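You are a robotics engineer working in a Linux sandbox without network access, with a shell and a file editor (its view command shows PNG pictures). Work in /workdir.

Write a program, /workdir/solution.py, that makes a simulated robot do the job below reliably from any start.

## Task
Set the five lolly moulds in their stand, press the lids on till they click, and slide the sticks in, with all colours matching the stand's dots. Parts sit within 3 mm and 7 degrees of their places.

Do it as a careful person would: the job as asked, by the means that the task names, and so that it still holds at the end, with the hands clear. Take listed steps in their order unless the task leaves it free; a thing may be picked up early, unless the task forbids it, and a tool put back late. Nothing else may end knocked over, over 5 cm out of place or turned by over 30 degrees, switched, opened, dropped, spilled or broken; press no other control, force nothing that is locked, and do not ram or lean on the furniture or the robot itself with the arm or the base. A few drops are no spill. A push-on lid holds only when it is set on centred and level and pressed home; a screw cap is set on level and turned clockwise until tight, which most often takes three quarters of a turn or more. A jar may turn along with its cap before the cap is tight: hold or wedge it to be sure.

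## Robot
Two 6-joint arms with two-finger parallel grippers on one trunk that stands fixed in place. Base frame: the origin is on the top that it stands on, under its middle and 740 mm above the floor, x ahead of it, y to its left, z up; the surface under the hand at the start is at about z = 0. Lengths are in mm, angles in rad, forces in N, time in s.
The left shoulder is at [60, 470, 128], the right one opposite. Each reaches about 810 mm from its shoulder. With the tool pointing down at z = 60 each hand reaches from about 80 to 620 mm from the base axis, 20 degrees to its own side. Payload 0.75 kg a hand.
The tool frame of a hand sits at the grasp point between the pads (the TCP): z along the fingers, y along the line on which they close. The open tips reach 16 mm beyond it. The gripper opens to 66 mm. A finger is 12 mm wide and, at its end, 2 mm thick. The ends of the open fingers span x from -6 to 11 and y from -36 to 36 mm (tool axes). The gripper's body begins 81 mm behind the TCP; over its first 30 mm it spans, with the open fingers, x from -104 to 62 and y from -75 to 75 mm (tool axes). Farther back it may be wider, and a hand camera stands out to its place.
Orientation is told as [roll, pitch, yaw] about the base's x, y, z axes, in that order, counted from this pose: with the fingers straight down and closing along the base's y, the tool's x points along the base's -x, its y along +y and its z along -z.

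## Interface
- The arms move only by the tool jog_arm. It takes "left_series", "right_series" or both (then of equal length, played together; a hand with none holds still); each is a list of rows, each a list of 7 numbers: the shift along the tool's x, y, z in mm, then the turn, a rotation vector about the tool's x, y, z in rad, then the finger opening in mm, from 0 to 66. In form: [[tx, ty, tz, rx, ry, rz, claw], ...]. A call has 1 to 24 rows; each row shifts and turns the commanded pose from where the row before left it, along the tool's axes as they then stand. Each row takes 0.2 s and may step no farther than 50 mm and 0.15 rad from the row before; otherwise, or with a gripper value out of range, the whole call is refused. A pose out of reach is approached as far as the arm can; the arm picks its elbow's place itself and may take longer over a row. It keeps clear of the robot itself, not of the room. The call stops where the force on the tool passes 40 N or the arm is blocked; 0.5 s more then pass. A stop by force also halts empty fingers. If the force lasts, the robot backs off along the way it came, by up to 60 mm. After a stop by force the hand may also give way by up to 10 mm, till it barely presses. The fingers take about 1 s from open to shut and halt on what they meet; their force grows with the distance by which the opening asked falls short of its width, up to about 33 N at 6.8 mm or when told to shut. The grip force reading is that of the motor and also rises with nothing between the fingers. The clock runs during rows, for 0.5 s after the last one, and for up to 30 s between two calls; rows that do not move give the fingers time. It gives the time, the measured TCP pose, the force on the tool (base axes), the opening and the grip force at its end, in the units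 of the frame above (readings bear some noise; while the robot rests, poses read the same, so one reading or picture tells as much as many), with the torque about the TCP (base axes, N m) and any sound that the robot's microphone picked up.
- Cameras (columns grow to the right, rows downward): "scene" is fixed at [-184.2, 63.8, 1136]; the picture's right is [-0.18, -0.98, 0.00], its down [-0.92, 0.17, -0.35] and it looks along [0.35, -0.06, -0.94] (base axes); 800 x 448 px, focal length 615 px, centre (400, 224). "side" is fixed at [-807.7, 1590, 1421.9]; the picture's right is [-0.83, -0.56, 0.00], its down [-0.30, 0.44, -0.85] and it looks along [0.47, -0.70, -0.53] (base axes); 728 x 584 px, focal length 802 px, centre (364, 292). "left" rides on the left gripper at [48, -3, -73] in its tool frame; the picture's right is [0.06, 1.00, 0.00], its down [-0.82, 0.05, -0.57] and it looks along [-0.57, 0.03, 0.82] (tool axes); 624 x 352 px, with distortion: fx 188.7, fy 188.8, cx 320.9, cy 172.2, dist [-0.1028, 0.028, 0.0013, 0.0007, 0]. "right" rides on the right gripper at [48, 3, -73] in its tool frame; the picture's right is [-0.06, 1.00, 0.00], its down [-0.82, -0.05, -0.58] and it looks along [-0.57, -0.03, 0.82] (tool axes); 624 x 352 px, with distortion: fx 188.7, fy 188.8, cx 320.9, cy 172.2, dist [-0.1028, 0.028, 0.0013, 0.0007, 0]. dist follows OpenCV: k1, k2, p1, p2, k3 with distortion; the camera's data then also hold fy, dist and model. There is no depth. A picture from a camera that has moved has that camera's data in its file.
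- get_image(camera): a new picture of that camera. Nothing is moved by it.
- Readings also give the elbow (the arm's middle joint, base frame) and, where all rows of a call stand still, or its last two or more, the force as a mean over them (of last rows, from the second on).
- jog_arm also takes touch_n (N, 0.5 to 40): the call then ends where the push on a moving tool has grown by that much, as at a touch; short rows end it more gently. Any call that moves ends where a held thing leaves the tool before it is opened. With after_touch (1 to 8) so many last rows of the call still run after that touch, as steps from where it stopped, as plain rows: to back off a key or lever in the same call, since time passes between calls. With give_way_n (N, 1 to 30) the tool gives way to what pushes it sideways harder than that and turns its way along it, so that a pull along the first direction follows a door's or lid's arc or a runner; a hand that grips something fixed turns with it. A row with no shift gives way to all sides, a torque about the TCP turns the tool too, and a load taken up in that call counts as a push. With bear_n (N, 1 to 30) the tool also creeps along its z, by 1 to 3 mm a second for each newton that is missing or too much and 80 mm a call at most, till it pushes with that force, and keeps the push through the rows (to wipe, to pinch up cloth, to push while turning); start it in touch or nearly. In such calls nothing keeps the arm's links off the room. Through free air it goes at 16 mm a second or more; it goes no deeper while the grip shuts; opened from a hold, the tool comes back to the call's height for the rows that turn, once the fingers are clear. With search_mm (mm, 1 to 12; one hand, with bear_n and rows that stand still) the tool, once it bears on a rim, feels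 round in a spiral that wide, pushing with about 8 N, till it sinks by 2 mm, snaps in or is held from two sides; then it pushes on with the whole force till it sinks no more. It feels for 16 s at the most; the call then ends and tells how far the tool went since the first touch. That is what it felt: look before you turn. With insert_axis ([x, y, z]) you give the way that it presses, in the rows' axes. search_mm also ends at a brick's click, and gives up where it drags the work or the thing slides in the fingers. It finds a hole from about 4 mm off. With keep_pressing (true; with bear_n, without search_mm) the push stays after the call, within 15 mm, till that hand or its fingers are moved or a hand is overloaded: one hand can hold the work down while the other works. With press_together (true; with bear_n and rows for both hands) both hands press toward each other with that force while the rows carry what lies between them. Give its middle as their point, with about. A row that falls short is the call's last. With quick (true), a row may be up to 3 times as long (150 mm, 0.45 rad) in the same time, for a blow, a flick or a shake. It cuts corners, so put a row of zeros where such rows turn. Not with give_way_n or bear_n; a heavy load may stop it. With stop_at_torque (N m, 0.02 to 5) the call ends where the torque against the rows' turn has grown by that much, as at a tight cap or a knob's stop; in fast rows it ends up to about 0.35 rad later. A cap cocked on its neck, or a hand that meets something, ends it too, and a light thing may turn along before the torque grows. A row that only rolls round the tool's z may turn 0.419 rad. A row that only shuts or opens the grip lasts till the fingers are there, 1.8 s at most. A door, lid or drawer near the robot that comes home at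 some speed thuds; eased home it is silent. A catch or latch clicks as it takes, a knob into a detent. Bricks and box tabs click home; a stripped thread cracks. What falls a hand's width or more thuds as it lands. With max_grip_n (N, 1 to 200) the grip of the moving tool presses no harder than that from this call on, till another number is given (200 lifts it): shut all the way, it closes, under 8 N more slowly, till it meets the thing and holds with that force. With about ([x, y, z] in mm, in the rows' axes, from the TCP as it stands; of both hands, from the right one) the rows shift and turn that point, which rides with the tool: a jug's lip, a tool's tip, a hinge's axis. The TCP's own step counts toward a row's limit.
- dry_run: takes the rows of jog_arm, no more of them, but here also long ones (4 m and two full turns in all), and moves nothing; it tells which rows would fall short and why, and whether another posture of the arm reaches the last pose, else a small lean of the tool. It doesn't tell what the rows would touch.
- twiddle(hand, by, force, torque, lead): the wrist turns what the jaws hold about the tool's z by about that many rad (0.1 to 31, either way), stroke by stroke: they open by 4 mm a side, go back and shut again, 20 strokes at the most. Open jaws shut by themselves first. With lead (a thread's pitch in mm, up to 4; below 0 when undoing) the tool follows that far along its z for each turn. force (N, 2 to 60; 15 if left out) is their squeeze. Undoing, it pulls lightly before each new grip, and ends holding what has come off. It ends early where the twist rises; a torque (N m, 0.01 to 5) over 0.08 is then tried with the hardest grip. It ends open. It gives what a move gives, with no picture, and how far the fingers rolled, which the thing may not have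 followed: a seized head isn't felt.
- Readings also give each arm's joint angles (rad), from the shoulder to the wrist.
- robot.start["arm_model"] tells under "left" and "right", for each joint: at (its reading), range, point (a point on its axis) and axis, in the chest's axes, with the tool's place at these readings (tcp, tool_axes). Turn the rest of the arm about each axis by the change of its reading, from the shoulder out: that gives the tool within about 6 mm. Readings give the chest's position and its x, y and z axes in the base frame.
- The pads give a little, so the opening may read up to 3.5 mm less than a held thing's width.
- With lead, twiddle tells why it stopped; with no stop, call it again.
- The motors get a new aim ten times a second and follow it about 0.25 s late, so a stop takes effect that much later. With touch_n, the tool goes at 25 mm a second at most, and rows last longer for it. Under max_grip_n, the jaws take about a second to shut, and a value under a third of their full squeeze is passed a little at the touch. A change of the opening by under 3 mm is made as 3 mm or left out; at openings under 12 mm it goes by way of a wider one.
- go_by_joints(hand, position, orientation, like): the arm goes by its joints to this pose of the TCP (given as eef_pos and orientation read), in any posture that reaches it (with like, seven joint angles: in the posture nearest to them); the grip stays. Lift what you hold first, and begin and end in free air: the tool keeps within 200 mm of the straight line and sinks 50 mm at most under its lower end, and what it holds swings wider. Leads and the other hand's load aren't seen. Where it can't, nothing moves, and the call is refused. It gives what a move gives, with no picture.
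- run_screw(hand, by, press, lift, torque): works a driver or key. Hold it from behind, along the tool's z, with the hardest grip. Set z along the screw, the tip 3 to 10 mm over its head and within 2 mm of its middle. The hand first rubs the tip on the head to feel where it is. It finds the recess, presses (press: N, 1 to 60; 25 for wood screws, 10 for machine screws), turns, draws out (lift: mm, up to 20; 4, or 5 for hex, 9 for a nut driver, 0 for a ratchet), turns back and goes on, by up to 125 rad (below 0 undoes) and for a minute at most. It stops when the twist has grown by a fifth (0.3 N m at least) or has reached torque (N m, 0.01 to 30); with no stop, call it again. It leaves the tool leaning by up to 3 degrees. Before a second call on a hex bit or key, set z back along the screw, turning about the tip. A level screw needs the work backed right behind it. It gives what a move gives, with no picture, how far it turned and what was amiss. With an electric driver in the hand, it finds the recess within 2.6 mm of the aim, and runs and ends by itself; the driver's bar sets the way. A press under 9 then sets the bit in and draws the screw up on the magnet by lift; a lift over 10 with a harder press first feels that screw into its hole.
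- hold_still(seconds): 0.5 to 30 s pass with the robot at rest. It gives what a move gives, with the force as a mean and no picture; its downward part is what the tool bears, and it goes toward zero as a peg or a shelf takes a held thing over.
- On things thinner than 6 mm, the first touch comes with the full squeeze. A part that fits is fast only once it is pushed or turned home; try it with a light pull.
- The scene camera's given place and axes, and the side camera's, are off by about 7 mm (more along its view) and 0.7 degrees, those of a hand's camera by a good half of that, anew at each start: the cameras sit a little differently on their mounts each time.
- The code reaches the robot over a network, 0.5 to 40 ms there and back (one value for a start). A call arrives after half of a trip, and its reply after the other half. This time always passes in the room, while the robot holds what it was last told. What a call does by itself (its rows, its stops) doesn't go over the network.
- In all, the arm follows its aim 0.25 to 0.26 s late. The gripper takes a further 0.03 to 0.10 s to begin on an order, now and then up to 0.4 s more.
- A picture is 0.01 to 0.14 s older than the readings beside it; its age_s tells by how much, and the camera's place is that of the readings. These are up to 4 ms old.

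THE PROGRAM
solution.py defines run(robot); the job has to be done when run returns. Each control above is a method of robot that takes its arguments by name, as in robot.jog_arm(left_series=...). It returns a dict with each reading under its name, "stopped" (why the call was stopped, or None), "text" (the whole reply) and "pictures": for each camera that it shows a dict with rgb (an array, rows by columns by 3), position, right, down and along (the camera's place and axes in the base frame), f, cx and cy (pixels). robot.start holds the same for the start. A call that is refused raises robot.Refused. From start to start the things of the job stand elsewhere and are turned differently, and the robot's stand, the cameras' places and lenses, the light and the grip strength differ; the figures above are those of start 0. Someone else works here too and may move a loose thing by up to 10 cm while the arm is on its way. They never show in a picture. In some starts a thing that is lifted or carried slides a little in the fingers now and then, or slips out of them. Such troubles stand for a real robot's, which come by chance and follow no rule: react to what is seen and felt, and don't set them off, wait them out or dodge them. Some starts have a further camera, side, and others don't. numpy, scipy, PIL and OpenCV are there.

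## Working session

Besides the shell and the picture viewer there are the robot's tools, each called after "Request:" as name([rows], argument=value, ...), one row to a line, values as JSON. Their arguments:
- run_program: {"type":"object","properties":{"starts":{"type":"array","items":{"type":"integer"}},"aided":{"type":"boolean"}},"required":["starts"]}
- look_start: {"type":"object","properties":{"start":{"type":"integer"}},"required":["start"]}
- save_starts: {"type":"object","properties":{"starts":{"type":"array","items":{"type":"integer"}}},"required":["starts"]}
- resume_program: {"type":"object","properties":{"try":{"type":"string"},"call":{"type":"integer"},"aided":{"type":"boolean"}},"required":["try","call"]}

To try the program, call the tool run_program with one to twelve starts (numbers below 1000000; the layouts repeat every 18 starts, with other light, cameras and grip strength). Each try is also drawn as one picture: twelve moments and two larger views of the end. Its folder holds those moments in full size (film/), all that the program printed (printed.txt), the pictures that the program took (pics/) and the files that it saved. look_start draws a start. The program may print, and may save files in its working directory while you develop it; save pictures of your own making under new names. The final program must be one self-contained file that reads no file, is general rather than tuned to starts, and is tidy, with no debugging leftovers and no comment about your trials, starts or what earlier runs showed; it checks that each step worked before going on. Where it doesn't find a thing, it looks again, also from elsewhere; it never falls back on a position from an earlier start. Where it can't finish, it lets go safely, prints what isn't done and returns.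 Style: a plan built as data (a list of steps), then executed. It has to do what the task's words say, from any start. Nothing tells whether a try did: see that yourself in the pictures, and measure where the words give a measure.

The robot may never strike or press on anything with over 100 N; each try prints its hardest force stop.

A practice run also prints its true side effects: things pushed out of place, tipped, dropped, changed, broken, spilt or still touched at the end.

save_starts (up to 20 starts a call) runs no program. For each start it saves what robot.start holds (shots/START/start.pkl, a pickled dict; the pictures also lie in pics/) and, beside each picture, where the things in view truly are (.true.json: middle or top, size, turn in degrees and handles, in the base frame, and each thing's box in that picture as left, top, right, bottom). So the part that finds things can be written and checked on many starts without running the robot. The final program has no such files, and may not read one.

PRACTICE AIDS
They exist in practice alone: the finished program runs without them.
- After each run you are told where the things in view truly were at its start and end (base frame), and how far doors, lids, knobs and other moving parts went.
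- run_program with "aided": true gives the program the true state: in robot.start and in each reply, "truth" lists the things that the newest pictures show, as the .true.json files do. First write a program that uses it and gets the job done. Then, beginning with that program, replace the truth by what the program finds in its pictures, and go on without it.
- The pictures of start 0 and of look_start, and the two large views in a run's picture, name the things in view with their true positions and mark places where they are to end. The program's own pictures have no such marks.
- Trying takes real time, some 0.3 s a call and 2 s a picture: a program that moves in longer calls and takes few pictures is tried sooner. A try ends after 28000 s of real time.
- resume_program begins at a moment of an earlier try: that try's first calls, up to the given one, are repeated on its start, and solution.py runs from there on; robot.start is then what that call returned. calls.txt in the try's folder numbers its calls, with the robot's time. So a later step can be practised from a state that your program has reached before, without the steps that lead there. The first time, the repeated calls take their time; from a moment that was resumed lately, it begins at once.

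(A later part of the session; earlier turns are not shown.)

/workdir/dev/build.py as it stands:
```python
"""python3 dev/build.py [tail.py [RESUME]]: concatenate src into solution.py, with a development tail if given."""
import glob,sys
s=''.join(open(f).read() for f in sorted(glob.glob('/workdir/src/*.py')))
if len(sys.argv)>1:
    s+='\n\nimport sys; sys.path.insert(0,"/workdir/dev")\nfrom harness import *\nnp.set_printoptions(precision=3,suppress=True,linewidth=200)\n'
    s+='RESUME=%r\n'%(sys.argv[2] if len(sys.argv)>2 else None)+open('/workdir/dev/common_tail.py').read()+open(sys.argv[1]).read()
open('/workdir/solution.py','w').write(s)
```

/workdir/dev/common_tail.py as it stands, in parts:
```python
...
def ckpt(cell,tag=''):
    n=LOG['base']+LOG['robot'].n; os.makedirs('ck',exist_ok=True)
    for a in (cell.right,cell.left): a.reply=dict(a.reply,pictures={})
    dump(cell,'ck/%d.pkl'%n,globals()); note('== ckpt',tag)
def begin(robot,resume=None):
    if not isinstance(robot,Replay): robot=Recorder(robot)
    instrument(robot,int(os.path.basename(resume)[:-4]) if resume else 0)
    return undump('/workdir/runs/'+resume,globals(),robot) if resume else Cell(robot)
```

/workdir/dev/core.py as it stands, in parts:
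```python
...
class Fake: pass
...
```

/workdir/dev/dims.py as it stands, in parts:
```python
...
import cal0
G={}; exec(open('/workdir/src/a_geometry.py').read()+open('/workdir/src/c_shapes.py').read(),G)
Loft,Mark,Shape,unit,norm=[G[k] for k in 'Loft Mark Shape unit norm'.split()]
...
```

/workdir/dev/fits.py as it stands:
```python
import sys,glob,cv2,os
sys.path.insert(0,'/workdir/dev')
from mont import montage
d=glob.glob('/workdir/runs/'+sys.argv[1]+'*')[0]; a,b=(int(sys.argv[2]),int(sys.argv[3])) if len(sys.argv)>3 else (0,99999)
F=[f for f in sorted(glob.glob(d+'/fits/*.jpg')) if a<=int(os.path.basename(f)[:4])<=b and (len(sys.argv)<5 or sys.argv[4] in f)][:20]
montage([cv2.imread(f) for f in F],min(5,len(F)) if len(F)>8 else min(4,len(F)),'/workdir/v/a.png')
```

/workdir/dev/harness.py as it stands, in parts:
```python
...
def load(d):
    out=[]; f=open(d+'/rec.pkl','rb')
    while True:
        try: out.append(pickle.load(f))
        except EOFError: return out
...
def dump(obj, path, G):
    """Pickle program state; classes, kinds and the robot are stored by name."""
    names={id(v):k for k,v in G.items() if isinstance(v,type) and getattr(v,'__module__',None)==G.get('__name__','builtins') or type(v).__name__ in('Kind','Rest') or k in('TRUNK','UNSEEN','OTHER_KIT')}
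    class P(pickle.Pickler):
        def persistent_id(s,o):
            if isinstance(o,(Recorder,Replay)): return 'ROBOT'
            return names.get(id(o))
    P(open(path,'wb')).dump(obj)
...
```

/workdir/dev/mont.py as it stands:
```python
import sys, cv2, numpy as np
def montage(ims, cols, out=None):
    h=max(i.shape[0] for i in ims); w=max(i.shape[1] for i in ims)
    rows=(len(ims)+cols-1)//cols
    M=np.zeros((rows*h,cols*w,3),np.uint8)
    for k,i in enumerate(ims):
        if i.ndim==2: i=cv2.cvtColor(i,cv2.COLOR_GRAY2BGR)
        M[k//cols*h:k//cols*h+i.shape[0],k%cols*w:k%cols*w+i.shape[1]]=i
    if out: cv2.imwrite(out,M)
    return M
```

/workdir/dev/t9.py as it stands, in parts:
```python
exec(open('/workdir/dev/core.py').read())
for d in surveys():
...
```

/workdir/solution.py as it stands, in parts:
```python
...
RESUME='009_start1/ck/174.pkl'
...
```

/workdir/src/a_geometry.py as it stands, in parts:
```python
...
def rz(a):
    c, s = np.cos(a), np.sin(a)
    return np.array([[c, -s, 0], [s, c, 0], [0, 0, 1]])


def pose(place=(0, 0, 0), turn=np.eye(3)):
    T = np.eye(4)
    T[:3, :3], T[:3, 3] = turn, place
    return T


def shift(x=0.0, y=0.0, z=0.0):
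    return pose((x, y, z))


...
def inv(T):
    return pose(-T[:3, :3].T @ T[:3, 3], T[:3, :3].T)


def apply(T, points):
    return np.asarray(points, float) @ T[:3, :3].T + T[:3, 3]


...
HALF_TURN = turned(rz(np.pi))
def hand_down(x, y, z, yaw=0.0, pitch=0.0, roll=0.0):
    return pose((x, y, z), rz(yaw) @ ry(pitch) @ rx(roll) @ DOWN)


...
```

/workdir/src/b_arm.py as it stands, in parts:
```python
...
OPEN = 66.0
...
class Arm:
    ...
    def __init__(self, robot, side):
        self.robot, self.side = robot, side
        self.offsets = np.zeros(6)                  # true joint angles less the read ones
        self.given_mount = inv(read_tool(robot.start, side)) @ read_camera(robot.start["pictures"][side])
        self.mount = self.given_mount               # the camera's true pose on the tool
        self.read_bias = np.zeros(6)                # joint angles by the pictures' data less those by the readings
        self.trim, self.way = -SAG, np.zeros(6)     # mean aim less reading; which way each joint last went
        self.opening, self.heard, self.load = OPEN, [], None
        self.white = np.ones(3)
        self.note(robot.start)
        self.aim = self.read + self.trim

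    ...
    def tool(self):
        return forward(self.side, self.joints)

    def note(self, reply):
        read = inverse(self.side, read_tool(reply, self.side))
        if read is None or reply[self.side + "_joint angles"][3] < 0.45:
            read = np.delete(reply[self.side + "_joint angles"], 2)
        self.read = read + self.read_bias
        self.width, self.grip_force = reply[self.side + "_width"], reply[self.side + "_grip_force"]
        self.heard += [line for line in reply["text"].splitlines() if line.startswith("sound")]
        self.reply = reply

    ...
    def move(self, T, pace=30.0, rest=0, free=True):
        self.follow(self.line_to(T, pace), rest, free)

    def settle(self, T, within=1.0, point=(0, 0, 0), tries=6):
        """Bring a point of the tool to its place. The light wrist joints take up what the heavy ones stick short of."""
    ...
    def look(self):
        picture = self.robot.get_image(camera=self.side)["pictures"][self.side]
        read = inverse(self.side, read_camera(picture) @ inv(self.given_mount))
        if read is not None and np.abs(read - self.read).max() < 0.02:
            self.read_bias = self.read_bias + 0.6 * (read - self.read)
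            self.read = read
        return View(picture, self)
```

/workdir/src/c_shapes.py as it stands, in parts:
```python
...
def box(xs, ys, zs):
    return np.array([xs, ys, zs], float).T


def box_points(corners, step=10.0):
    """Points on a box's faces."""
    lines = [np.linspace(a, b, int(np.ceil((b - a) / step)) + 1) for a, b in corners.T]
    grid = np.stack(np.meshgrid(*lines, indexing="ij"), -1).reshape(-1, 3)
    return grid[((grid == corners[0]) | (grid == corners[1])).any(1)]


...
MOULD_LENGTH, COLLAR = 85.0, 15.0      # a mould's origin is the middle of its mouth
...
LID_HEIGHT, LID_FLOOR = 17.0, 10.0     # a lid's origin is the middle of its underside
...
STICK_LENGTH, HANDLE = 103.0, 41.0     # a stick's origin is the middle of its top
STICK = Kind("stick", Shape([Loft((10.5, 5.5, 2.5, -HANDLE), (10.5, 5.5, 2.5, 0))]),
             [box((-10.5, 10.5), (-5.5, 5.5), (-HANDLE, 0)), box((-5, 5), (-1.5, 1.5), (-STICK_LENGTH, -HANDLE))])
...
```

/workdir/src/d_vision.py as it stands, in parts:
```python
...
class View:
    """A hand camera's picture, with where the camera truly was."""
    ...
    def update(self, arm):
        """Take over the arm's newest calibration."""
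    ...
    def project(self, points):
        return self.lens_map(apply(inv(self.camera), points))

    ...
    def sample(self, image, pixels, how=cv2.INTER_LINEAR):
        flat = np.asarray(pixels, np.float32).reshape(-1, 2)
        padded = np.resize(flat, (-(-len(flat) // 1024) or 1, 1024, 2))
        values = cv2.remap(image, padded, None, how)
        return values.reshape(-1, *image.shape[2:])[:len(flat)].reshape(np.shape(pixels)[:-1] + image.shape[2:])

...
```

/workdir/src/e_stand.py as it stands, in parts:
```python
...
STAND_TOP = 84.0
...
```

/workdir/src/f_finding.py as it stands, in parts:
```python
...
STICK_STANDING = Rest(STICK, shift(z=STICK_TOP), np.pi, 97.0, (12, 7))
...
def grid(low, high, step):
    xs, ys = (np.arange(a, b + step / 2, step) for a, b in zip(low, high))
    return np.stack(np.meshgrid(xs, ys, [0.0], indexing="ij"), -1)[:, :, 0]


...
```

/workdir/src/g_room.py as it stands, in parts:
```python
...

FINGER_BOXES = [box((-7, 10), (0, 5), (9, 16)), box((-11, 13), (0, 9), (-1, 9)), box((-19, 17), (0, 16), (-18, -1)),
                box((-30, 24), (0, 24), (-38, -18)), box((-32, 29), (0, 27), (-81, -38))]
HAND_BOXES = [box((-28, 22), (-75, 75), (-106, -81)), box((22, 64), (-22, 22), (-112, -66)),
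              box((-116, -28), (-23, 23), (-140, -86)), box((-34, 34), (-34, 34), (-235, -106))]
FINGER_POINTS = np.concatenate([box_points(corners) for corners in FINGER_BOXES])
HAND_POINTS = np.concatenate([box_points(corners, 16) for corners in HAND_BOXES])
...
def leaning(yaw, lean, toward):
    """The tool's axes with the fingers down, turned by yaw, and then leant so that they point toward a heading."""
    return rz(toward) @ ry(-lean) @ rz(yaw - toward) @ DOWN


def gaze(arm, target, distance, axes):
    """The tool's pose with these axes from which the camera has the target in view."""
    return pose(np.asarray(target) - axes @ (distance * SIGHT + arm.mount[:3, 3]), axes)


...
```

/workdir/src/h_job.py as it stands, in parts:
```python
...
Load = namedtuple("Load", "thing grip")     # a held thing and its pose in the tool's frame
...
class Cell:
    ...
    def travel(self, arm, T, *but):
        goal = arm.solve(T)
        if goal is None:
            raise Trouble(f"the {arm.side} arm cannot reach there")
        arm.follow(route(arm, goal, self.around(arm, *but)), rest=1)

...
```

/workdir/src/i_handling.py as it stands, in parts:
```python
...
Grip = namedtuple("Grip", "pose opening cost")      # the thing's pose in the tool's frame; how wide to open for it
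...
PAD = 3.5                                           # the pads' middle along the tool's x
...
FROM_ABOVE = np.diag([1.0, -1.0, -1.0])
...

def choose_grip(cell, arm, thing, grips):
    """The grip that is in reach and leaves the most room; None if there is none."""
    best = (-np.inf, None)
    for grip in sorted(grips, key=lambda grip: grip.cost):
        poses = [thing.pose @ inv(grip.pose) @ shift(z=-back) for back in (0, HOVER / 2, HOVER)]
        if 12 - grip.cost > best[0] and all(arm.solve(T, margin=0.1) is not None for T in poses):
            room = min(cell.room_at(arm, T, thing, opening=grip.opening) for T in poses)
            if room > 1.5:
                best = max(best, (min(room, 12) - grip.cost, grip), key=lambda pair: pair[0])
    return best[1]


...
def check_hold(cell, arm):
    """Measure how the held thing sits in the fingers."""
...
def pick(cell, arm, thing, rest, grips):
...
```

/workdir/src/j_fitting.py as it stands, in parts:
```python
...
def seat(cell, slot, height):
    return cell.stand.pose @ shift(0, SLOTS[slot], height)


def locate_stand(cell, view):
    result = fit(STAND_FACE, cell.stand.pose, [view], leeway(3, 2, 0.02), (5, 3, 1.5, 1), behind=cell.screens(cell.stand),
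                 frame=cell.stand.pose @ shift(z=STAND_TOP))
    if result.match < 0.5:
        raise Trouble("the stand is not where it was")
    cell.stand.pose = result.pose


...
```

```bash
cd /workdir && cat runs/010_start1/log.txt | cut -c1-170 | grep -v "^left_\|^chest"; python3 dev/fits.py 010_start1 174 215
```

```text
176 fit locate red m 0.74 n 183 [0.2 0.8 -0.3 | -0.0 0.0 -0.4] at [ 178.2 -183.8   -0.1]
178 fit locate red m 0.83 n 370 [-0.2 0.1 -0.3 | 0.1 0.2 0.1] at [ 177.9 -183.7   -0.3]
179 settle right 0 [-0.5 -0.8 -2.3 | 0.2 0.2 0.3]
180 grip right 0 {'max_grip_n': 15.0} -> 33.9 12.8 None
182 fit check_hold red m 0.85 n 150 [0.2 -0.9 -1.3 | 0.5 0.4 0.4] at [ 178.3 -183.2   76.4]
185 fit check_hold red m 0.88 n 153 [-0.0 -0.0 4.1 | 0.3 -0.4 -0.1] at [ 300.9 -116.3  114.9]
185 fit locate_stand None m 0.93 n 320 [-0.1 -0.3 -0.2 | 0.0 0.0 -0.0] at [ 299.6 -215.2   -0.4]
186 settle right 0 [-0.8 0.1 0.2 | 0.2 0.2 -0.1]
187 fit check_hold red m 0.85 n 152 [-0.0 -0.0 0.0 | -0.2 -0.0 0.0] at [ 300.5 -115.2  102.2]
187 fit locate_stand None m 0.84 n 228 [-0.1 0.2 -0.1 | 0.0 0.0 0.1] at [ 299.5 -214.9   -0.5]
193 settle right 6 [-1.0 0.0 0.3 | 0.4 -0.4 -0.2]
193 == ckpt above
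194 0 [0.2 -0.7 0.3 | -0.2 -0.4 -0.1] [0.0, 1.3, 2.6] 33.6
195 -2 [-0.7 0.6 -2.3 | 0.3 -0.0 -0.1] [1.8, -0.8, 2.4] 33.6
196 -4 [-0.2 -0.0 -3.9 | -0.0 -0.0 -0.1] [2.2, 3.6, 8.3] 33.6
197 -6 [-0.2 -0.1 -3.9 | -0.3 0.1 -0.1] [3.1, 3.1, 9.4] 33.6
198 -8 [-0.5 -0.2 -4.1 | -0.3 0.2 -0.1] [1.0, 0.4, 8.9] 33.6
199 -10 [-0.7 -0.4 -4.3 | -0.5 0.4 -0.1] [0.7, 0.9, 13.8] 33.6
200 -12 [-1.0 -0.7 -5.0 | -0.7 0.5 -0.1] [1.1, 0.0, 14.3] 33.6
201 -14 [-1.3 -0.6 -6.1 | -0.7 0.6 0.1] [0.0, -1.4, 13.9] 33.6
202 SOUND heard: snap
202 -17 [-1.3 -0.8 -9.0 | -0.7 0.7 -0.1] [-1.2, -4.8, 11.9] 33.9
203 -20 [-1.2 -1.1 -11.3 | -0.8 0.7 0.1] [-2.1, -5.0, 12.1] 33.9
204 -24 [-1.3 -1.2 -11.4 | -0.9 0.7 0.2] [-2.4, -2.8, 18.3] 33.9
204 clock: 290.8
right_eef_pos: [308.0, -111.5, 112.7]
right_orientation: [0.035, -0.021, -0.012]
right_wrist_force: [-2.4, -2.8, 18.3]
right_mean force: [-1.27, -3.84, 17.59]
right_moment: [-0.4, 0.14, -0.06]
right_width: 33.9
right_grip_force: 13.5
right_joint angles: [0.963, 0.283, 0.0, 1.583, 0.003, 1.237, 0.976]
right_elbow: [139.9, -354.2, 400.0]
right joints allow a turn about the tool's z of: [2.094, -4.014]
205 fit check_hold red m 0.83 n 153 [0.3 0.1 -6.3 | 0.4 1.1 0.1] at [ 300.1 -114.1   93.4]
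205 fit locate_stand None m 0.71 n 151 [-0.0 0.1 -0.1 | 0.0 0.0 0.1] at [ 299.5 -214.8   -0.6]
207 grip right 41.9 {} -> 41.8 0.1 None
209 fit locate_stand None m 0.93 n 349 [0.3 -0.1 0.1 | 0.0 0.0 -0.2] at [ 299.9 -214.9   -0.5]
209 fit run red m 0.71 n 182 [0.5 0.6 1.2 | -0.2 -3.7 -0.3] at [ 300.2 -114.3   93.7]
209 == ckpt lid on
211 fit locate orange m 0.84 n 183 [0.1 -0.2 0.3 | -0.0 -0.0 -0.5] at [ 405.8 -301.    -0.4]
213 fit locate orange m 0.86 n 372 [0.2 -0.0 -0.5 | -0.0 -0.0 0.3] at [ 405.9 -300.8   -0.9]
214 settle right 0 [-0.6 0.9 -1.6 | 0.1 0.1 -0.2]
215 grip right 0 {'max_grip_n': 15.0} -> 33.9 12.4 None
217 fit check_hold orange m 0.89 n 153 [-0.3 0.7 -1.7 | -0.7 -0.1 -0.1] at [ 407.  -299.6   75.2]
219 fit check_hold orange m 0.89 n 152 [0.0 0.0 -0.1 | 0.1 0.0 0.1] at [ 300.6 -165.6  122.9]
219 fit locate_stand None m 0.94 n 324 [-0.1 0.2 0.0 | 0.0 0.0 0.0] at [ 299.8 -214.7   -0.5]
221 settle right 1 [-0.2 -0.1 -0.0 | 0.3 -0.2 -0.2]
222 fit check_hold orange m 0.85 n 152 [-0.0 0.0 0.0 | 0.1 -0.0 0.0] at [ 300.2 -165.2  102.2]
222 fit locate_stand None m 0.81 n 268 [-0.1 0.2 0.1 | 0.0 0.0 0.1] at [ 299.7 -214.5   -0.4]
228 settle right 6 [-0.2 -0.1 0.5 | 0.1 -0.2 0.1]
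228 == ckpt above
229 0 [-0.7 -0.6 0.1 | -0.0 -0.2 -0.1] [-0.3, 0.9, 2.5] 33.9
230 -2 [-1.2 0.4 -1.8 | 0.1 0.3 -0.2] [3.9, 4.0, -0.6] 33.9
231 -4 [-0.0 -0.5 -3.8 | -0.1 0.3 0.1] [0.8, 0.8, 3.9] 33.9
232 -6 [-0.3 -1.0 -4.1 | -0.5 -0.0 0.2] [-0.6, 1.0, 8.1] 33.9
233 -8 [-0.5 -1.0 -4.1 | -0.3 0.2 -0.3] [-2.1, -4.2, 7.7] 33.9
234 -10 [-0.6 -0.9 -4.2 | -0.1 0.5 0.2] [-1.5, -3.1, 11.3] 33.9
235 -12 [-0.8 -1.1 -4.3 | -0.4 0.2 0.1] [-1.8, -1.1, 14.3] 33.9
236 -14 [-1.3 -1.3 -5.2 | -0.5 0.3 -0.1] [-2.2, -1.6, 15.2] 33.9
237 SOUND heard: snap
237 -17 [-1.9 -0.7 -9.5 | -0.4 0.6 -0.1] [-1.8, -1.4, 13.9] 33.9
238 -20 [-2.6 -0.8 -12.8 | -0.7 0.5 -0.1] [-0.9, -0.1, 13.3] 33.6
239 -24 [-3.6 -1.0 -17.9 | -0.3 0.7 -0.3] [1.1, -1.6, 14.9] 31.9
239 clock: 328.0
right_eef_pos: [310.1, -161.2, 101.0]
right_orientation: [0.008, -0.023, -0.019]
right_wrist_force: [1.1, -1.6, 14.9]
right_mean force: [1.03, -2.14, 13.63]
right_moment: [0.03, 0.32, 0.03]
right_width: 31.9
right_grip_force: 12.4
right_joint angles: [0.897, 0.187, 0.0, 1.763, -0.014, 1.171, 0.922]
right_elbow: [131.1, -380.9, 412.1]
right joints allow a turn about the tool's z of: [2.094, -3.84]
240 fit check_hold orange m 0.57 n 140 [2.0 0.4 -7.0 | 2.1 6.7 1.1] at [ 299.7 -163.6   87.8]
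240 fit locate_stand None m 0.68 n 200 [0.1 0.1 -0.4 | 0.0 0.0 0.0] at [ 299.8 -214.4   -0.8]
242 grip right 39.9 {} -> 40.0 0.0 None
244 fit locate_stand None m 0.91 n 332 [-0.0 -0.2 0.4 | 0.0 0.0 -0.1] at [ 299.8 -214.6   -0.3]
244 fit run orange m 0.91 n 194 [0.7 -0.9 1.3 | -0.1 0.4 -0.0] at [ 300.4 -165.5   94. ]
244 == ckpt lid on
```

View /workdir/v/a.png

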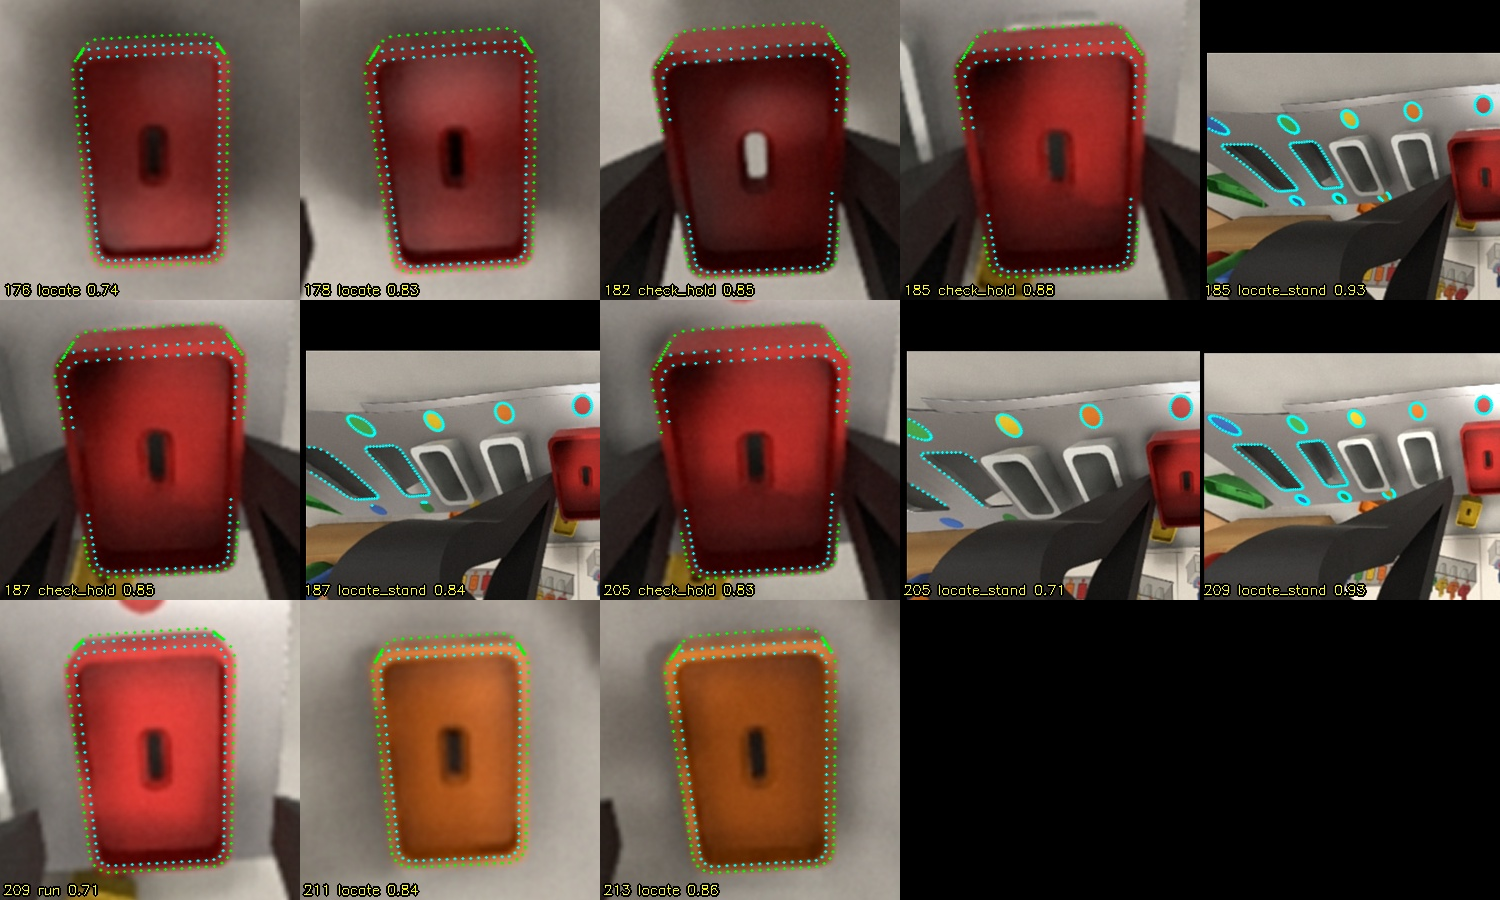

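```bash
cd /workdir && python3 - <<'EOF'
import sys; sys.path.insert(0,'dev')
from harness import *
L=load('runs/010_start1')
for m,k,r in L:
    if 'heard' in r['text']: print({a:b for a,b in r.items() if a not in('text','pictures')}); break
EOF
python3 - <<'EOF'
s=open('/workdir/src/i_handling.py').read()
s=s.replace("""

def choose_grip""","""
STICK_GRIPS = [Grip(pose((PAD, 0, -4), FROM_ABOVE @ rz(half * np.pi)), 24, 0) for half in range(2)]


def choose_grip""",1)
open('/workdir/src/i_handling.py','w').write(s)
EOF
cat > dev/tail_a.py <<'EOF'
def run(robot):
    cell=begin(robot,RESUME); arm=cell.right
    globals()['SQUEEZE']=200
    for slot in (0,):
        st=[t for t in cell.things if t.kind is STICK and t.colour==cell.colours[slot]][0]
        pick(cell,arm,st,STICK_STANDING,STICK_GRIPS)
        ckpt(cell,'picked')
        arm.move(arm.tool@shift(z=-50)); check_hold(cell,arm)
        g=arm.load.grip
        if g[0,0]<0: arm.load=Load(st,g@HALF_TURN)
        tool_at=lambda h: seat(cell,slot,STAND_TOP+COLLAR-5+LID_FLOOR+STICK_LENGTH+h)@HALF_TURN@inv(arm.load.grip)
        cell.travel(arm,tool_at(30))
        locate_stand(cell,check_hold(cell,arm))
        arm.move(tool_at(4),pace=10); arm.settle(tool_at(4),0.7,apply(arm.load.grip,(0,0,-103)))
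        locate_stand(cell,check_hold(cell,arm)); ckpt(cell,'above')
EOF
python3 dev/build.py dev/tail_a.py 010_start1/ck/244.pkl
```

```text
{'stopped': None, 'clock': 288.1, 'left_eef_pos': [283.7, 348.8, 293.7], 'left_orientation': [0.016, -0.061, -0.505], 'left_wrist_force': [0.4, -0.5, 0.3], 'left_mean force': [0.51, 0.29, 0.03], 'left_moment': [-0.01, 0.03, 0.02], 'left_width': 66.1, 'left_grip_force': 0.2, 'left_joint angles': [0.51, -0.363, 0.0, 1.721, -0.017, 1.724, 0.002], 'left_elbow': [16.0, 494.9, 430.0], 'right_eef_pos': [308.0, -111.9, 115.1], 'right_orientation': [0.031, -0.021, -0.016], 'right_wrist_force': [-1.2, -4.8, 11.9], 'right_mean force': [-1.29, -3.33, 12.04], 'right_moment': [0.03, 0.06, 0.07], 'right_width': 33.9, 'right_grip_force': 13.1, 'right_joint angles': [0.965, 0.281, 0.0, 1.576, 0.002, 1.248, 0.979], 'right_elbow': [140.0, -355.0, 399.8], "right joints allow a turn about the tool's z of": [1.92, -4.014], 'chest position': [-0.1, 0.1, 128.0], 'chest axes': [[1.0, 0.0, 0.0001], [0.0, 1.0, 0.0], [-0.0001, 0.0, 1.0]], 'heard': 'snap'}
```

Request:
resume_program(try="010_start1", call=244)

```text
start 1: the program crashed; ended at 332 s after 0 calls; force stops 0; side effects: none; picture: runs/011_start1/film.png
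truly, at the start (base frame, mm): lolly mould middle [113.0, -11.0, 12.0], turned 102.0 degrees; lolly stick middle [442.0, -525.0, 58.0], turned -92.0 degrees; lolly mould middle [301.0, -6.0, 12.0], turned 97.0 degrees; lolly stick middle [445.0, -423.0, 58.0], turned -92.0 degrees; lolly mould middle [416.0, 24.0, 12.0], turned 110.0 degrees; lolly stick middle [441.0, -559.0, 58.0], turned -92.0 degrees; lolly mould middle [242.0, 122.0, 12.0], turned 54.0 degrees; lolly stick middle [443.0, -491.0, 58.0], turned -92.0 degrees; lolly mould middle [356.0, 138.0, 12.0], turned 116.0 degrees; lolly stick middle [444.0, -457.0, 58.0], turned -92.0 degrees; mould lid middle [184.0, -184.0, 9.0], turned -67.0 degrees; mould lid middle [411.0, -301.0, 9.0], turned 139.0 degrees; mould lid middle [428.0, -150.0, 9.0], turned -109.0 degrees; mould lid middle [363.0, -496.0, 9.0], turned 137.0 degrees; mould lid middle [262.0, -496.0, 9.0], turned 142.0 degrees; ice block middle [420.0, 560.0, 44.0], turned -90.0 degrees
truly, at the end (base frame, mm): lolly mould middle [305.0, -164.0, 57.0], turned -89.0 degrees; lolly stick middle [442.0, -525.0, 58.0], turned -92.0 degrees; lolly mould middle [306.0, -214.0, 57.0], turned -90.0 degrees; lolly stick middle [445.0, -423.0, 58.0], turned -92.0 degrees; lolly mould middle [305.0, -114.0, 57.0], turned -90.0 degrees; lolly stick middle [441.0, -559.0, 58.0], turned -92.0 degrees; lolly mould middle [242.0, 122.0, 12.0], turned 54.0 degrees; lolly stick middle [443.0, -491.0, 58.0], turned -92.0 degrees; lolly mould middle [356.0, 138.0, 12.0], turned 116.0 degrees; lolly stick middle [444.0, -457.0, 58.0], turned -92.0 degrees; mould lid middle [305.0, -114.0, 103.0], turned 90.0 degrees; mould lid middle [305.0, -164.0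, 103.0], turned 91.0 degrees; mould lid middle [428.0, -150.0, 9.0], turned -109.0 degrees; mould lid middle [363.0, -496.0, 9.0], turned 137.0 degrees; mould lid middle [262.0, -496.0, 9.0], turned 142.0 degrees; lolly stand middle [305.0, -215.0, 42.0], turned -90.0 degrees
Traceback (most recent call last):
  File "solution.py", line 1274, in run
    pick(cell,arm,st,STICK_STANDING,STICK_GRIPS)
    ~~~~^^^^^^^^^^^^^^^^^^^^^^^^^^^^^^^^^^^^^^^^
  File "solution.py", line 1135, in pick
    raise Trouble(f"there is no way to grip the {thing}")
<run_path>.Trouble: there is no way to grip the red stick
```

```bash
cd /workdir && python3 - <<'EOF'
s=open('/workdir/src/g_room.py').read()
a=s.index("FINGER_BOXES = "); b=s.index("HAND_BOXES = ")
s=s[:a]+"""FINGER_SECTIONS = np.array([(-81, -32, 29, 27), (-38, -30, 24, 24), (-25, -21, 19, 18.5), (16, -5, 10, 2.5)])   # z, x from, x to, thickness
"""+s[b:]
s=s.replace("FINGER_POINTS = np.concatenate([box_points(corners) for corners in FINGER_BOXES])",
"""FINGER_POINTS = np.concatenate([box_points(box((low, high), (0, thickness), (z, z))) for z in np.r_[-81:-20:12, -16:17:4]
                                for low, high, thickness in [[np.interp(z, FINGER_SECTIONS[:, 0], c) for c in FINGER_SECTIONS.T[1:]]]])""")
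s=s.replace("""def box_points""","def box_points")
open('/workdir/src/g_room.py','w').write(s)
s=open('/workdir/src/c_shapes.py').read()
s=s.replace("return grid[((grid == corners[0]) | (grid == corners[1])).any(1)]","return grid[((grid == corners[0]) | (grid == corners[1])).any(1)]")
open('/workdir/src/c_shapes.py','w').write(s)
s=open('/workdir/src/b_arm.py').read()
s=s.replace("""        self.heard += [line for line in reply["text"].splitlines() if line.startswith("sound")]
""","""        self.heard += str(reply.get("heard") or "")
""").replace("self.opening, self.heard, self.load = OPEN, [], None",'self.opening, self.heard, self.load = OPEN, "", None')
open('/workdir/src/b_arm.py','w').write(s)
EOF
sed -i "s/^    globals()\['SQUEEZE'\]=200/    globals()['SQUEEZE']=200; cell.right.heard=cell.left.heard=''/" dev/tail_a.py
python3 dev/build.py dev/tail_a.py 010_start1/ck/244.pkl; python3 -c "
exec(open('dev/core.py').read()); print(FINGER_POINTS.shape,HAND_POINTS.shape)"
```

```text
(243, 3) (536, 3)
```

Request:
resume_program(try="010_start1", call=244)

```text
start 1: the program ran to its end; ended at 352 s after 20 calls; force stops 0; side effects: lolly stick0 is still touched; picture: runs/012_start1/film.png
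truly, at the start (base frame, mm): lolly mould middle [113.0, -11.0, 12.0], turned 102.0 degrees; lolly stick middle [442.0, -525.0, 58.0], turned -92.0 degrees; lolly mould middle [301.0, -6.0, 12.0], turned 97.0 degrees; lolly stick middle [445.0, -423.0, 58.0], turned -92.0 degrees; lolly mould middle [416.0, 24.0, 12.0], turned 110.0 degrees; lolly stick middle [441.0, -559.0, 58.0], turned -92.0 degrees; lolly mould middle [242.0, 122.0, 12.0], turned 54.0 degrees; lolly stick middle [443.0, -491.0, 58.0], turned -92.0 degrees; lolly mould middle [356.0, 138.0, 12.0], turned 116.0 degrees; lolly stick middle [444.0, -457.0, 58.0], turned -92.0 degrees; mould lid middle [184.0, -184.0, 9.0], turned -67.0 degrees; mould lid middle [411.0, -301.0, 9.0], turned 139.0 degrees; mould lid middle [428.0, -150.0, 9.0], turned -109.0 degrees; mould lid middle [363.0, -496.0, 9.0], turned 137.0 degrees; mould lid middle [262.0, -496.0, 9.0], turned 142.0 degrees; ice block middle [420.0, 560.0, 44.0], turned -90.0 degrees
truly, at the end (base frame, mm): lolly mould middle [305.0, -164.0, 57.0], turned -89.0 degrees; lolly stick middle [307.0, -115.0, 166.0], turned -90.0 degrees; lolly mould middle [306.0, -214.0, 57.0], turned -90.0 degrees; lolly stick middle [445.0, -424.0, 58.0], turned -92.0 degrees; lolly mould middle [305.0, -114.0, 57.0], turned -90.0 degrees; lolly stick middle [440.0, -560.0, 58.0], turned -92.0 degrees; lolly mould middle [242.0, 122.0, 12.0], turned 54.0 degrees; lolly stick middle [442.0, -492.0, 58.0], turned -92.0 degrees; lolly mould middle [356.0, 138.0, 12.0], turned 116.0 degrees; lolly stick middle [444.0, -458.0, 58.0], turned -92.0 degrees; mould lid middle [305.0, -114.0, 103.0], turned 90.0 degrees; mould lid middle [305.0, -164.0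, 103.0], turned 91.0 degrees; mould lid middle [428.0, -150.0, 9.0], turned -109.0 degrees; mould lid middle [363.0, -496.0, 9.0], turned 137.0 degrees; mould lid middle [262.0, -496.0, 9.0], turned 142.0 degrees; lolly stand middle [305.0, -215.0, 42.0], turned -90.0 degrees
```

```bash
cd /workdir && cat runs/012_start1/log.txt | cut -c1-170; python3 - <<'EOF'
import sys,glob,cv2
sys.path.insert(0,'/workdir/dev')
from mont import montage
F=sorted(glob.glob('runs/012_start1/pics/*_right.png'))[-6:]; print(F)
ims=[cv2.resize(cv2.imread(f)[40:280,200:440],None,fx=2,fy=2,interpolation=cv2.INTER_CUBIC) for f in F]
montage(ims,3,'v/a.png')
EOF
```

```text
246 fit locate red m 0.88 n 59 [-0.0 0.2 -1.4 | -0.0 0.1 -0.3] at [ 437.8 -525.1  107.6]
248 fit locate red m 0.98 n 114 [-0.4 -0.2 -3.1 | -0.2 -0.0 0.3] at [ 438.2 -525.   104.5]
249 settle right 0 [-0.7 -0.0 -2.3 | -0.3 0.2 0.2]
250 grip right 0 {'max_grip_n': 200} -> 9.9 33.0 None
252 fit check_hold red m 0.99 n 38 [-0.4 -0.0 -1.2 | -0.1 -0.1 -0.0] at [ 437.1 -526.4  178.5]
252 == ckpt picked
254 fit check_hold red m 0.99 n 36 [-2.0 -0.1 2.3 | -0.2 3.6 -0.1] at [ 438.8 -526.4  227.3]
256 fit check_hold red m 0.67 n 39 [-0.4 -0.3 2.4 | -0.3 6.7 0.1] at [ 301.1 -112.9  231.8]
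256 fit locate_stand None m 0.99 n 364 [0.3 -0.5 -0.2 | 0.0 0.0 0.0] at [ 300.1 -215.1   -0.6]
263 settle right 6 [0.3 0.2 -0.4 | 0.1 0.2 -0.0]
264 fit check_hold red m 0.76 n 39 [-0.5 -0.0 0.6 | 0.0 -0.1 0.1] at [ 299.8 -115.1  210.1]
264 fit locate_stand None m 0.99 n 353 [-0.2 0.1 -0.1 | 0.0 0.0 -0.1] at [ 299.9 -215.1   -0.6]
264 == ckpt above
['runs/012_start1/pics/285_right.png', 'runs/012_start1/pics/287_right.png', 'runs/012_start1/pics/291_right.png', 'runs/012_start1/pics/293_right.png', 'runs/012_start1/pics/295_right.png', 'runs/012_start1/pics/304_right.png']
```

View /workdir/v/a.png

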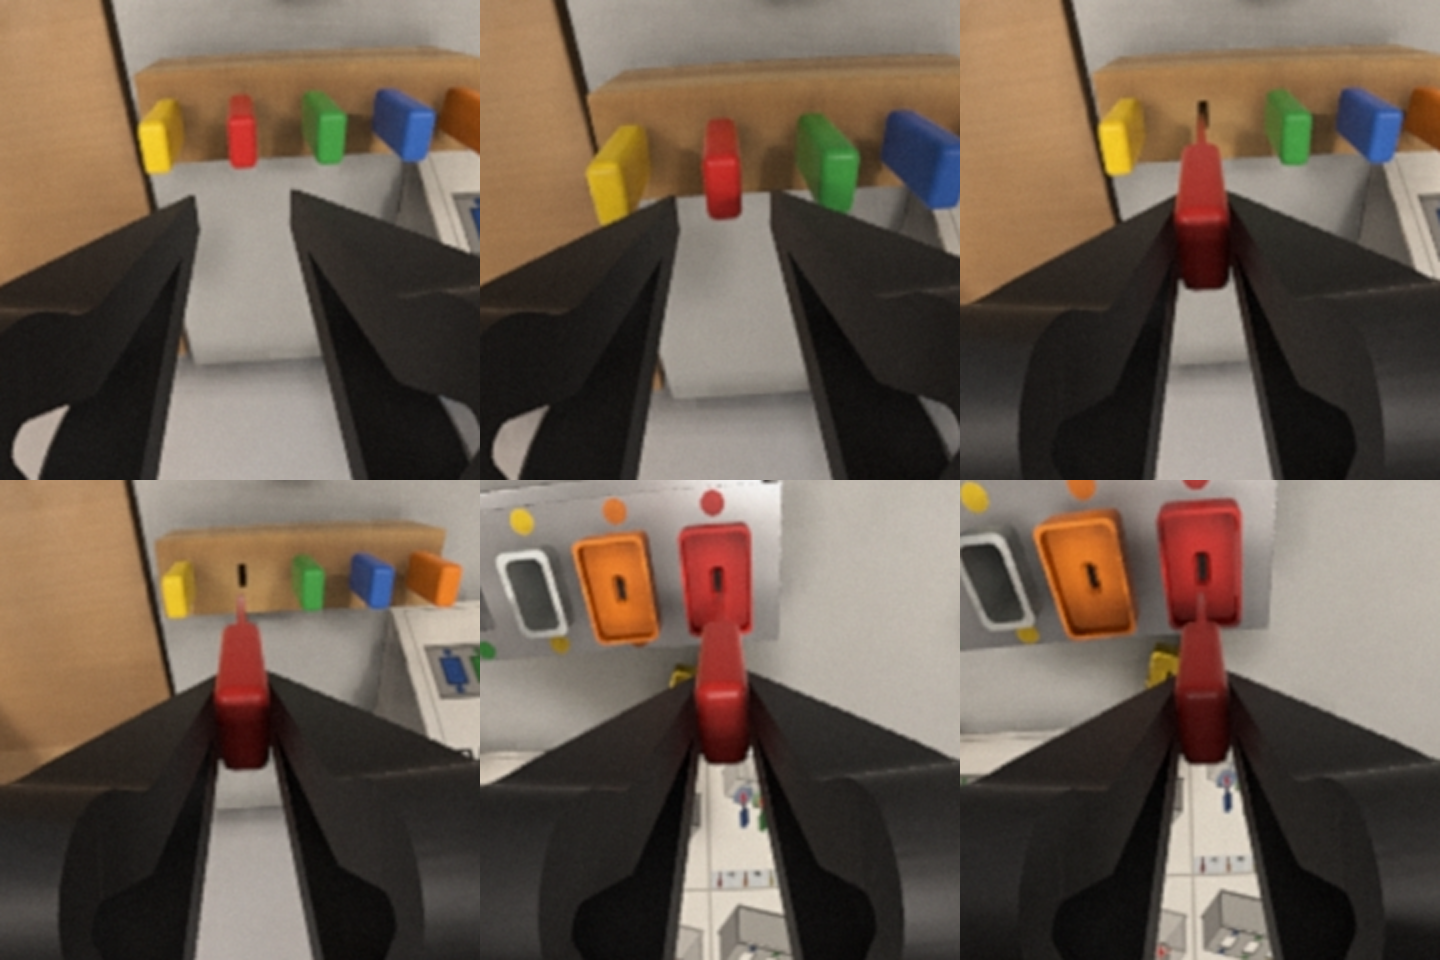

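```bash
cd /workdir && cat > dev/tail_a.py <<'EOF'
def freeze(v): 
    return dict(side=v.side,read=v.read,width=v.width,pic=dict(rgb=cv2.imencode('.png',v.raw)[1],f=v.focal[0],fy=v.focal[1],cx=v.centre[0]+.5,cy=v.centre[1]+.5,dist=v.lens))
def run(robot):
    cell=begin(robot,RESUME); arm=cell.right; V=[]; TT=[]
    arm.move(arm.tool@shift(z=-40))
    for yaw in (0,np.pi/2,0.8):
        cell.travel(arm,hand_down(230,-20,230,yaw)); V.append(arm.look()); TT.append(arm.tool)
        tgt=apply(arm.tool,(0,0,60))
        T=gaze(cell.left,tgt,150,leaning(-np.pi/2,1.25,-np.pi/2))
        cell.travel(cell.left,T@shift(z=-60)); cell.left.move(T,rest=1); V.append(cell.left.look()); TT.append(arm.tool)
        cell.left.move(T@shift(z=-120))
    pickle.dump(dict(views=[freeze(v) for v in V],TT=TT,arms={a.side:dict(offsets=a.offsets,mount=a.mount,white=a.white,given_mount=a.given_mount) for a in (cell.right,cell.left)}),open('views.pkl','wb'))
EOF
python3 dev/build.py dev/tail_a.py 012_start1/ck/264.pkl
```

```text
(no output)
```

Request:
resume_program(try="012_start1", call=264)

```text
start 1: the program ran to its end; ended at 378 s after 19 calls; force stops 0; side effects: lolly stick0 is still touched; picture: runs/013_start1/film.png
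truly, at the start (base frame, mm): lolly mould middle [113.0, -11.0, 12.0], turned 102.0 degrees; lolly stick middle [442.0, -525.0, 58.0], turned -92.0 degrees; lolly mould middle [301.0, -6.0, 12.0], turned 97.0 degrees; lolly stick middle [445.0, -423.0, 58.0], turned -92.0 degrees; lolly mould middle [416.0, 24.0, 12.0], turned 110.0 degrees; lolly stick middle [441.0, -559.0, 58.0], turned -92.0 degrees; lolly mould middle [242.0, 122.0, 12.0], turned 54.0 degrees; lolly stick middle [443.0, -491.0, 58.0], turned -92.0 degrees; lolly mould middle [356.0, 138.0, 12.0], turned 116.0 degrees; lolly stick middle [444.0, -457.0, 58.0], turned -92.0 degrees; mould lid middle [184.0, -184.0, 9.0], turned -67.0 degrees; mould lid middle [411.0, -301.0, 9.0], turned 139.0 degrees; mould lid middle [428.0, -150.0, 9.0], turned -109.0 degrees; mould lid middle [363.0, -496.0, 9.0], turned 137.0 degrees; mould lid middle [262.0, -496.0, 9.0], turned 142.0 degrees; ice block middle [420.0, 560.0, 44.0], turned -90.0 degrees
truly, at the end (base frame, mm): lolly mould middle [305.0, -164.0, 57.0], turned -89.0 degrees; lolly stick middle [234.0, -25.0, 180.0], turned -45.0 degrees; lolly mould middle [306.0, -214.0, 57.0], turned -90.0 degrees; lolly stick middle [445.0, -424.0, 58.0], turned -92.0 degrees; lolly mould middle [305.0, -114.0, 57.0], turned -90.0 degrees; lolly stick middle [440.0, -560.0, 58.0], turned -92.0 degrees; lolly mould middle [242.0, 122.0, 12.0], turned 54.0 degrees; lolly stick middle [442.0, -492.0, 58.0], turned -92.0 degrees; lolly mould middle [356.0, 138.0, 12.0], turned 116.0 degrees; lolly stick middle [444.0, -458.0, 58.0], turned -92.0 degrees; mould lid middle [305.0, -114.0, 103.0], turned 90.0 degrees; mould lid middle [305.0, -164.0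, 103.0], turned 91.0 degrees; mould lid middle [428.0, -150.0, 9.0], turned -109.0 degrees; mould lid middle [363.0, -496.0, 9.0], turned 137.0 degrees; mould lid middle [262.0, -496.0, 9.0], turned 142.0 degrees; bottle cap middle [268.0, 264.0, 8.0], turned -90.0 degrees
```

```bash
cd /workdir && cat > dev/s1.py <<'EOF'
exec(open('/workdir/dev/core.py').read())
D=pickle.load(open('runs/013_start1/views.pkl','rb')); arms={}
for side,x in D['arms'].items():
    a=arms[side]=Fake(); a.__dict__.update(x); a.side=side
V=[]
for f in D['views']:
    a=arms[f['side']]; a.read=f['read']; a.width=f['width']; V.append(View(dict(f['pic'],rgb=cv2.imdecode(f['pic']['rgb'],1)),a))
TT=D['TT']
if __name__=='__main__':
  ims=[]
  for k,ax in ((1,0),(3,1)):
    v=V[k]; T=TT[k]; a,z=np.meshgrid(np.arange(-25,25,1/7),np.arange(-15,115,1/7))
    P=np.stack([a,0*a,z],-1) if ax==0 else np.stack([0*a+3.5,a,z],-1)
    im=v.sample(v.raw,v.project(apply(T,P)),cv2.INTER_CUBIC)[:,:,::-1].copy()
    for zz in range(-10,115,10): cv2.line(im,(0,(zz+15)*7),(20,(zz+15)*7),(0,255,0)); cv2.putText(im,str(zz),(22,(zz+15)*7+4),0,.4,(0,255,255))
    for aa in range(-20,25,5): cv2.line(im,((aa+25)*7,890),((aa+25)*7,910),(0,255,0))
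    ims.append(im)
  for k in (5,):
    u=V[k].project(apply(TT[k],(0,0,50))).astype(int); ims.append(cv2.resize(V[k].raw[max(u[1]-91,0):u[1]+91,u[0]-35:u[0]+35,::-1],None,fx=5,fy=5,interpolation=cv2.INTER_CUBIC))
  ims.append(cv2.resize(V[2].raw[80:210,295:345,::-1],None,fx=7,fy=7,interpolation=cv2.INTER_CUBIC))
  montage(ims,4,'v/a.png')
EOF
python3 dev/s1.py
```

```text
(no output)
```

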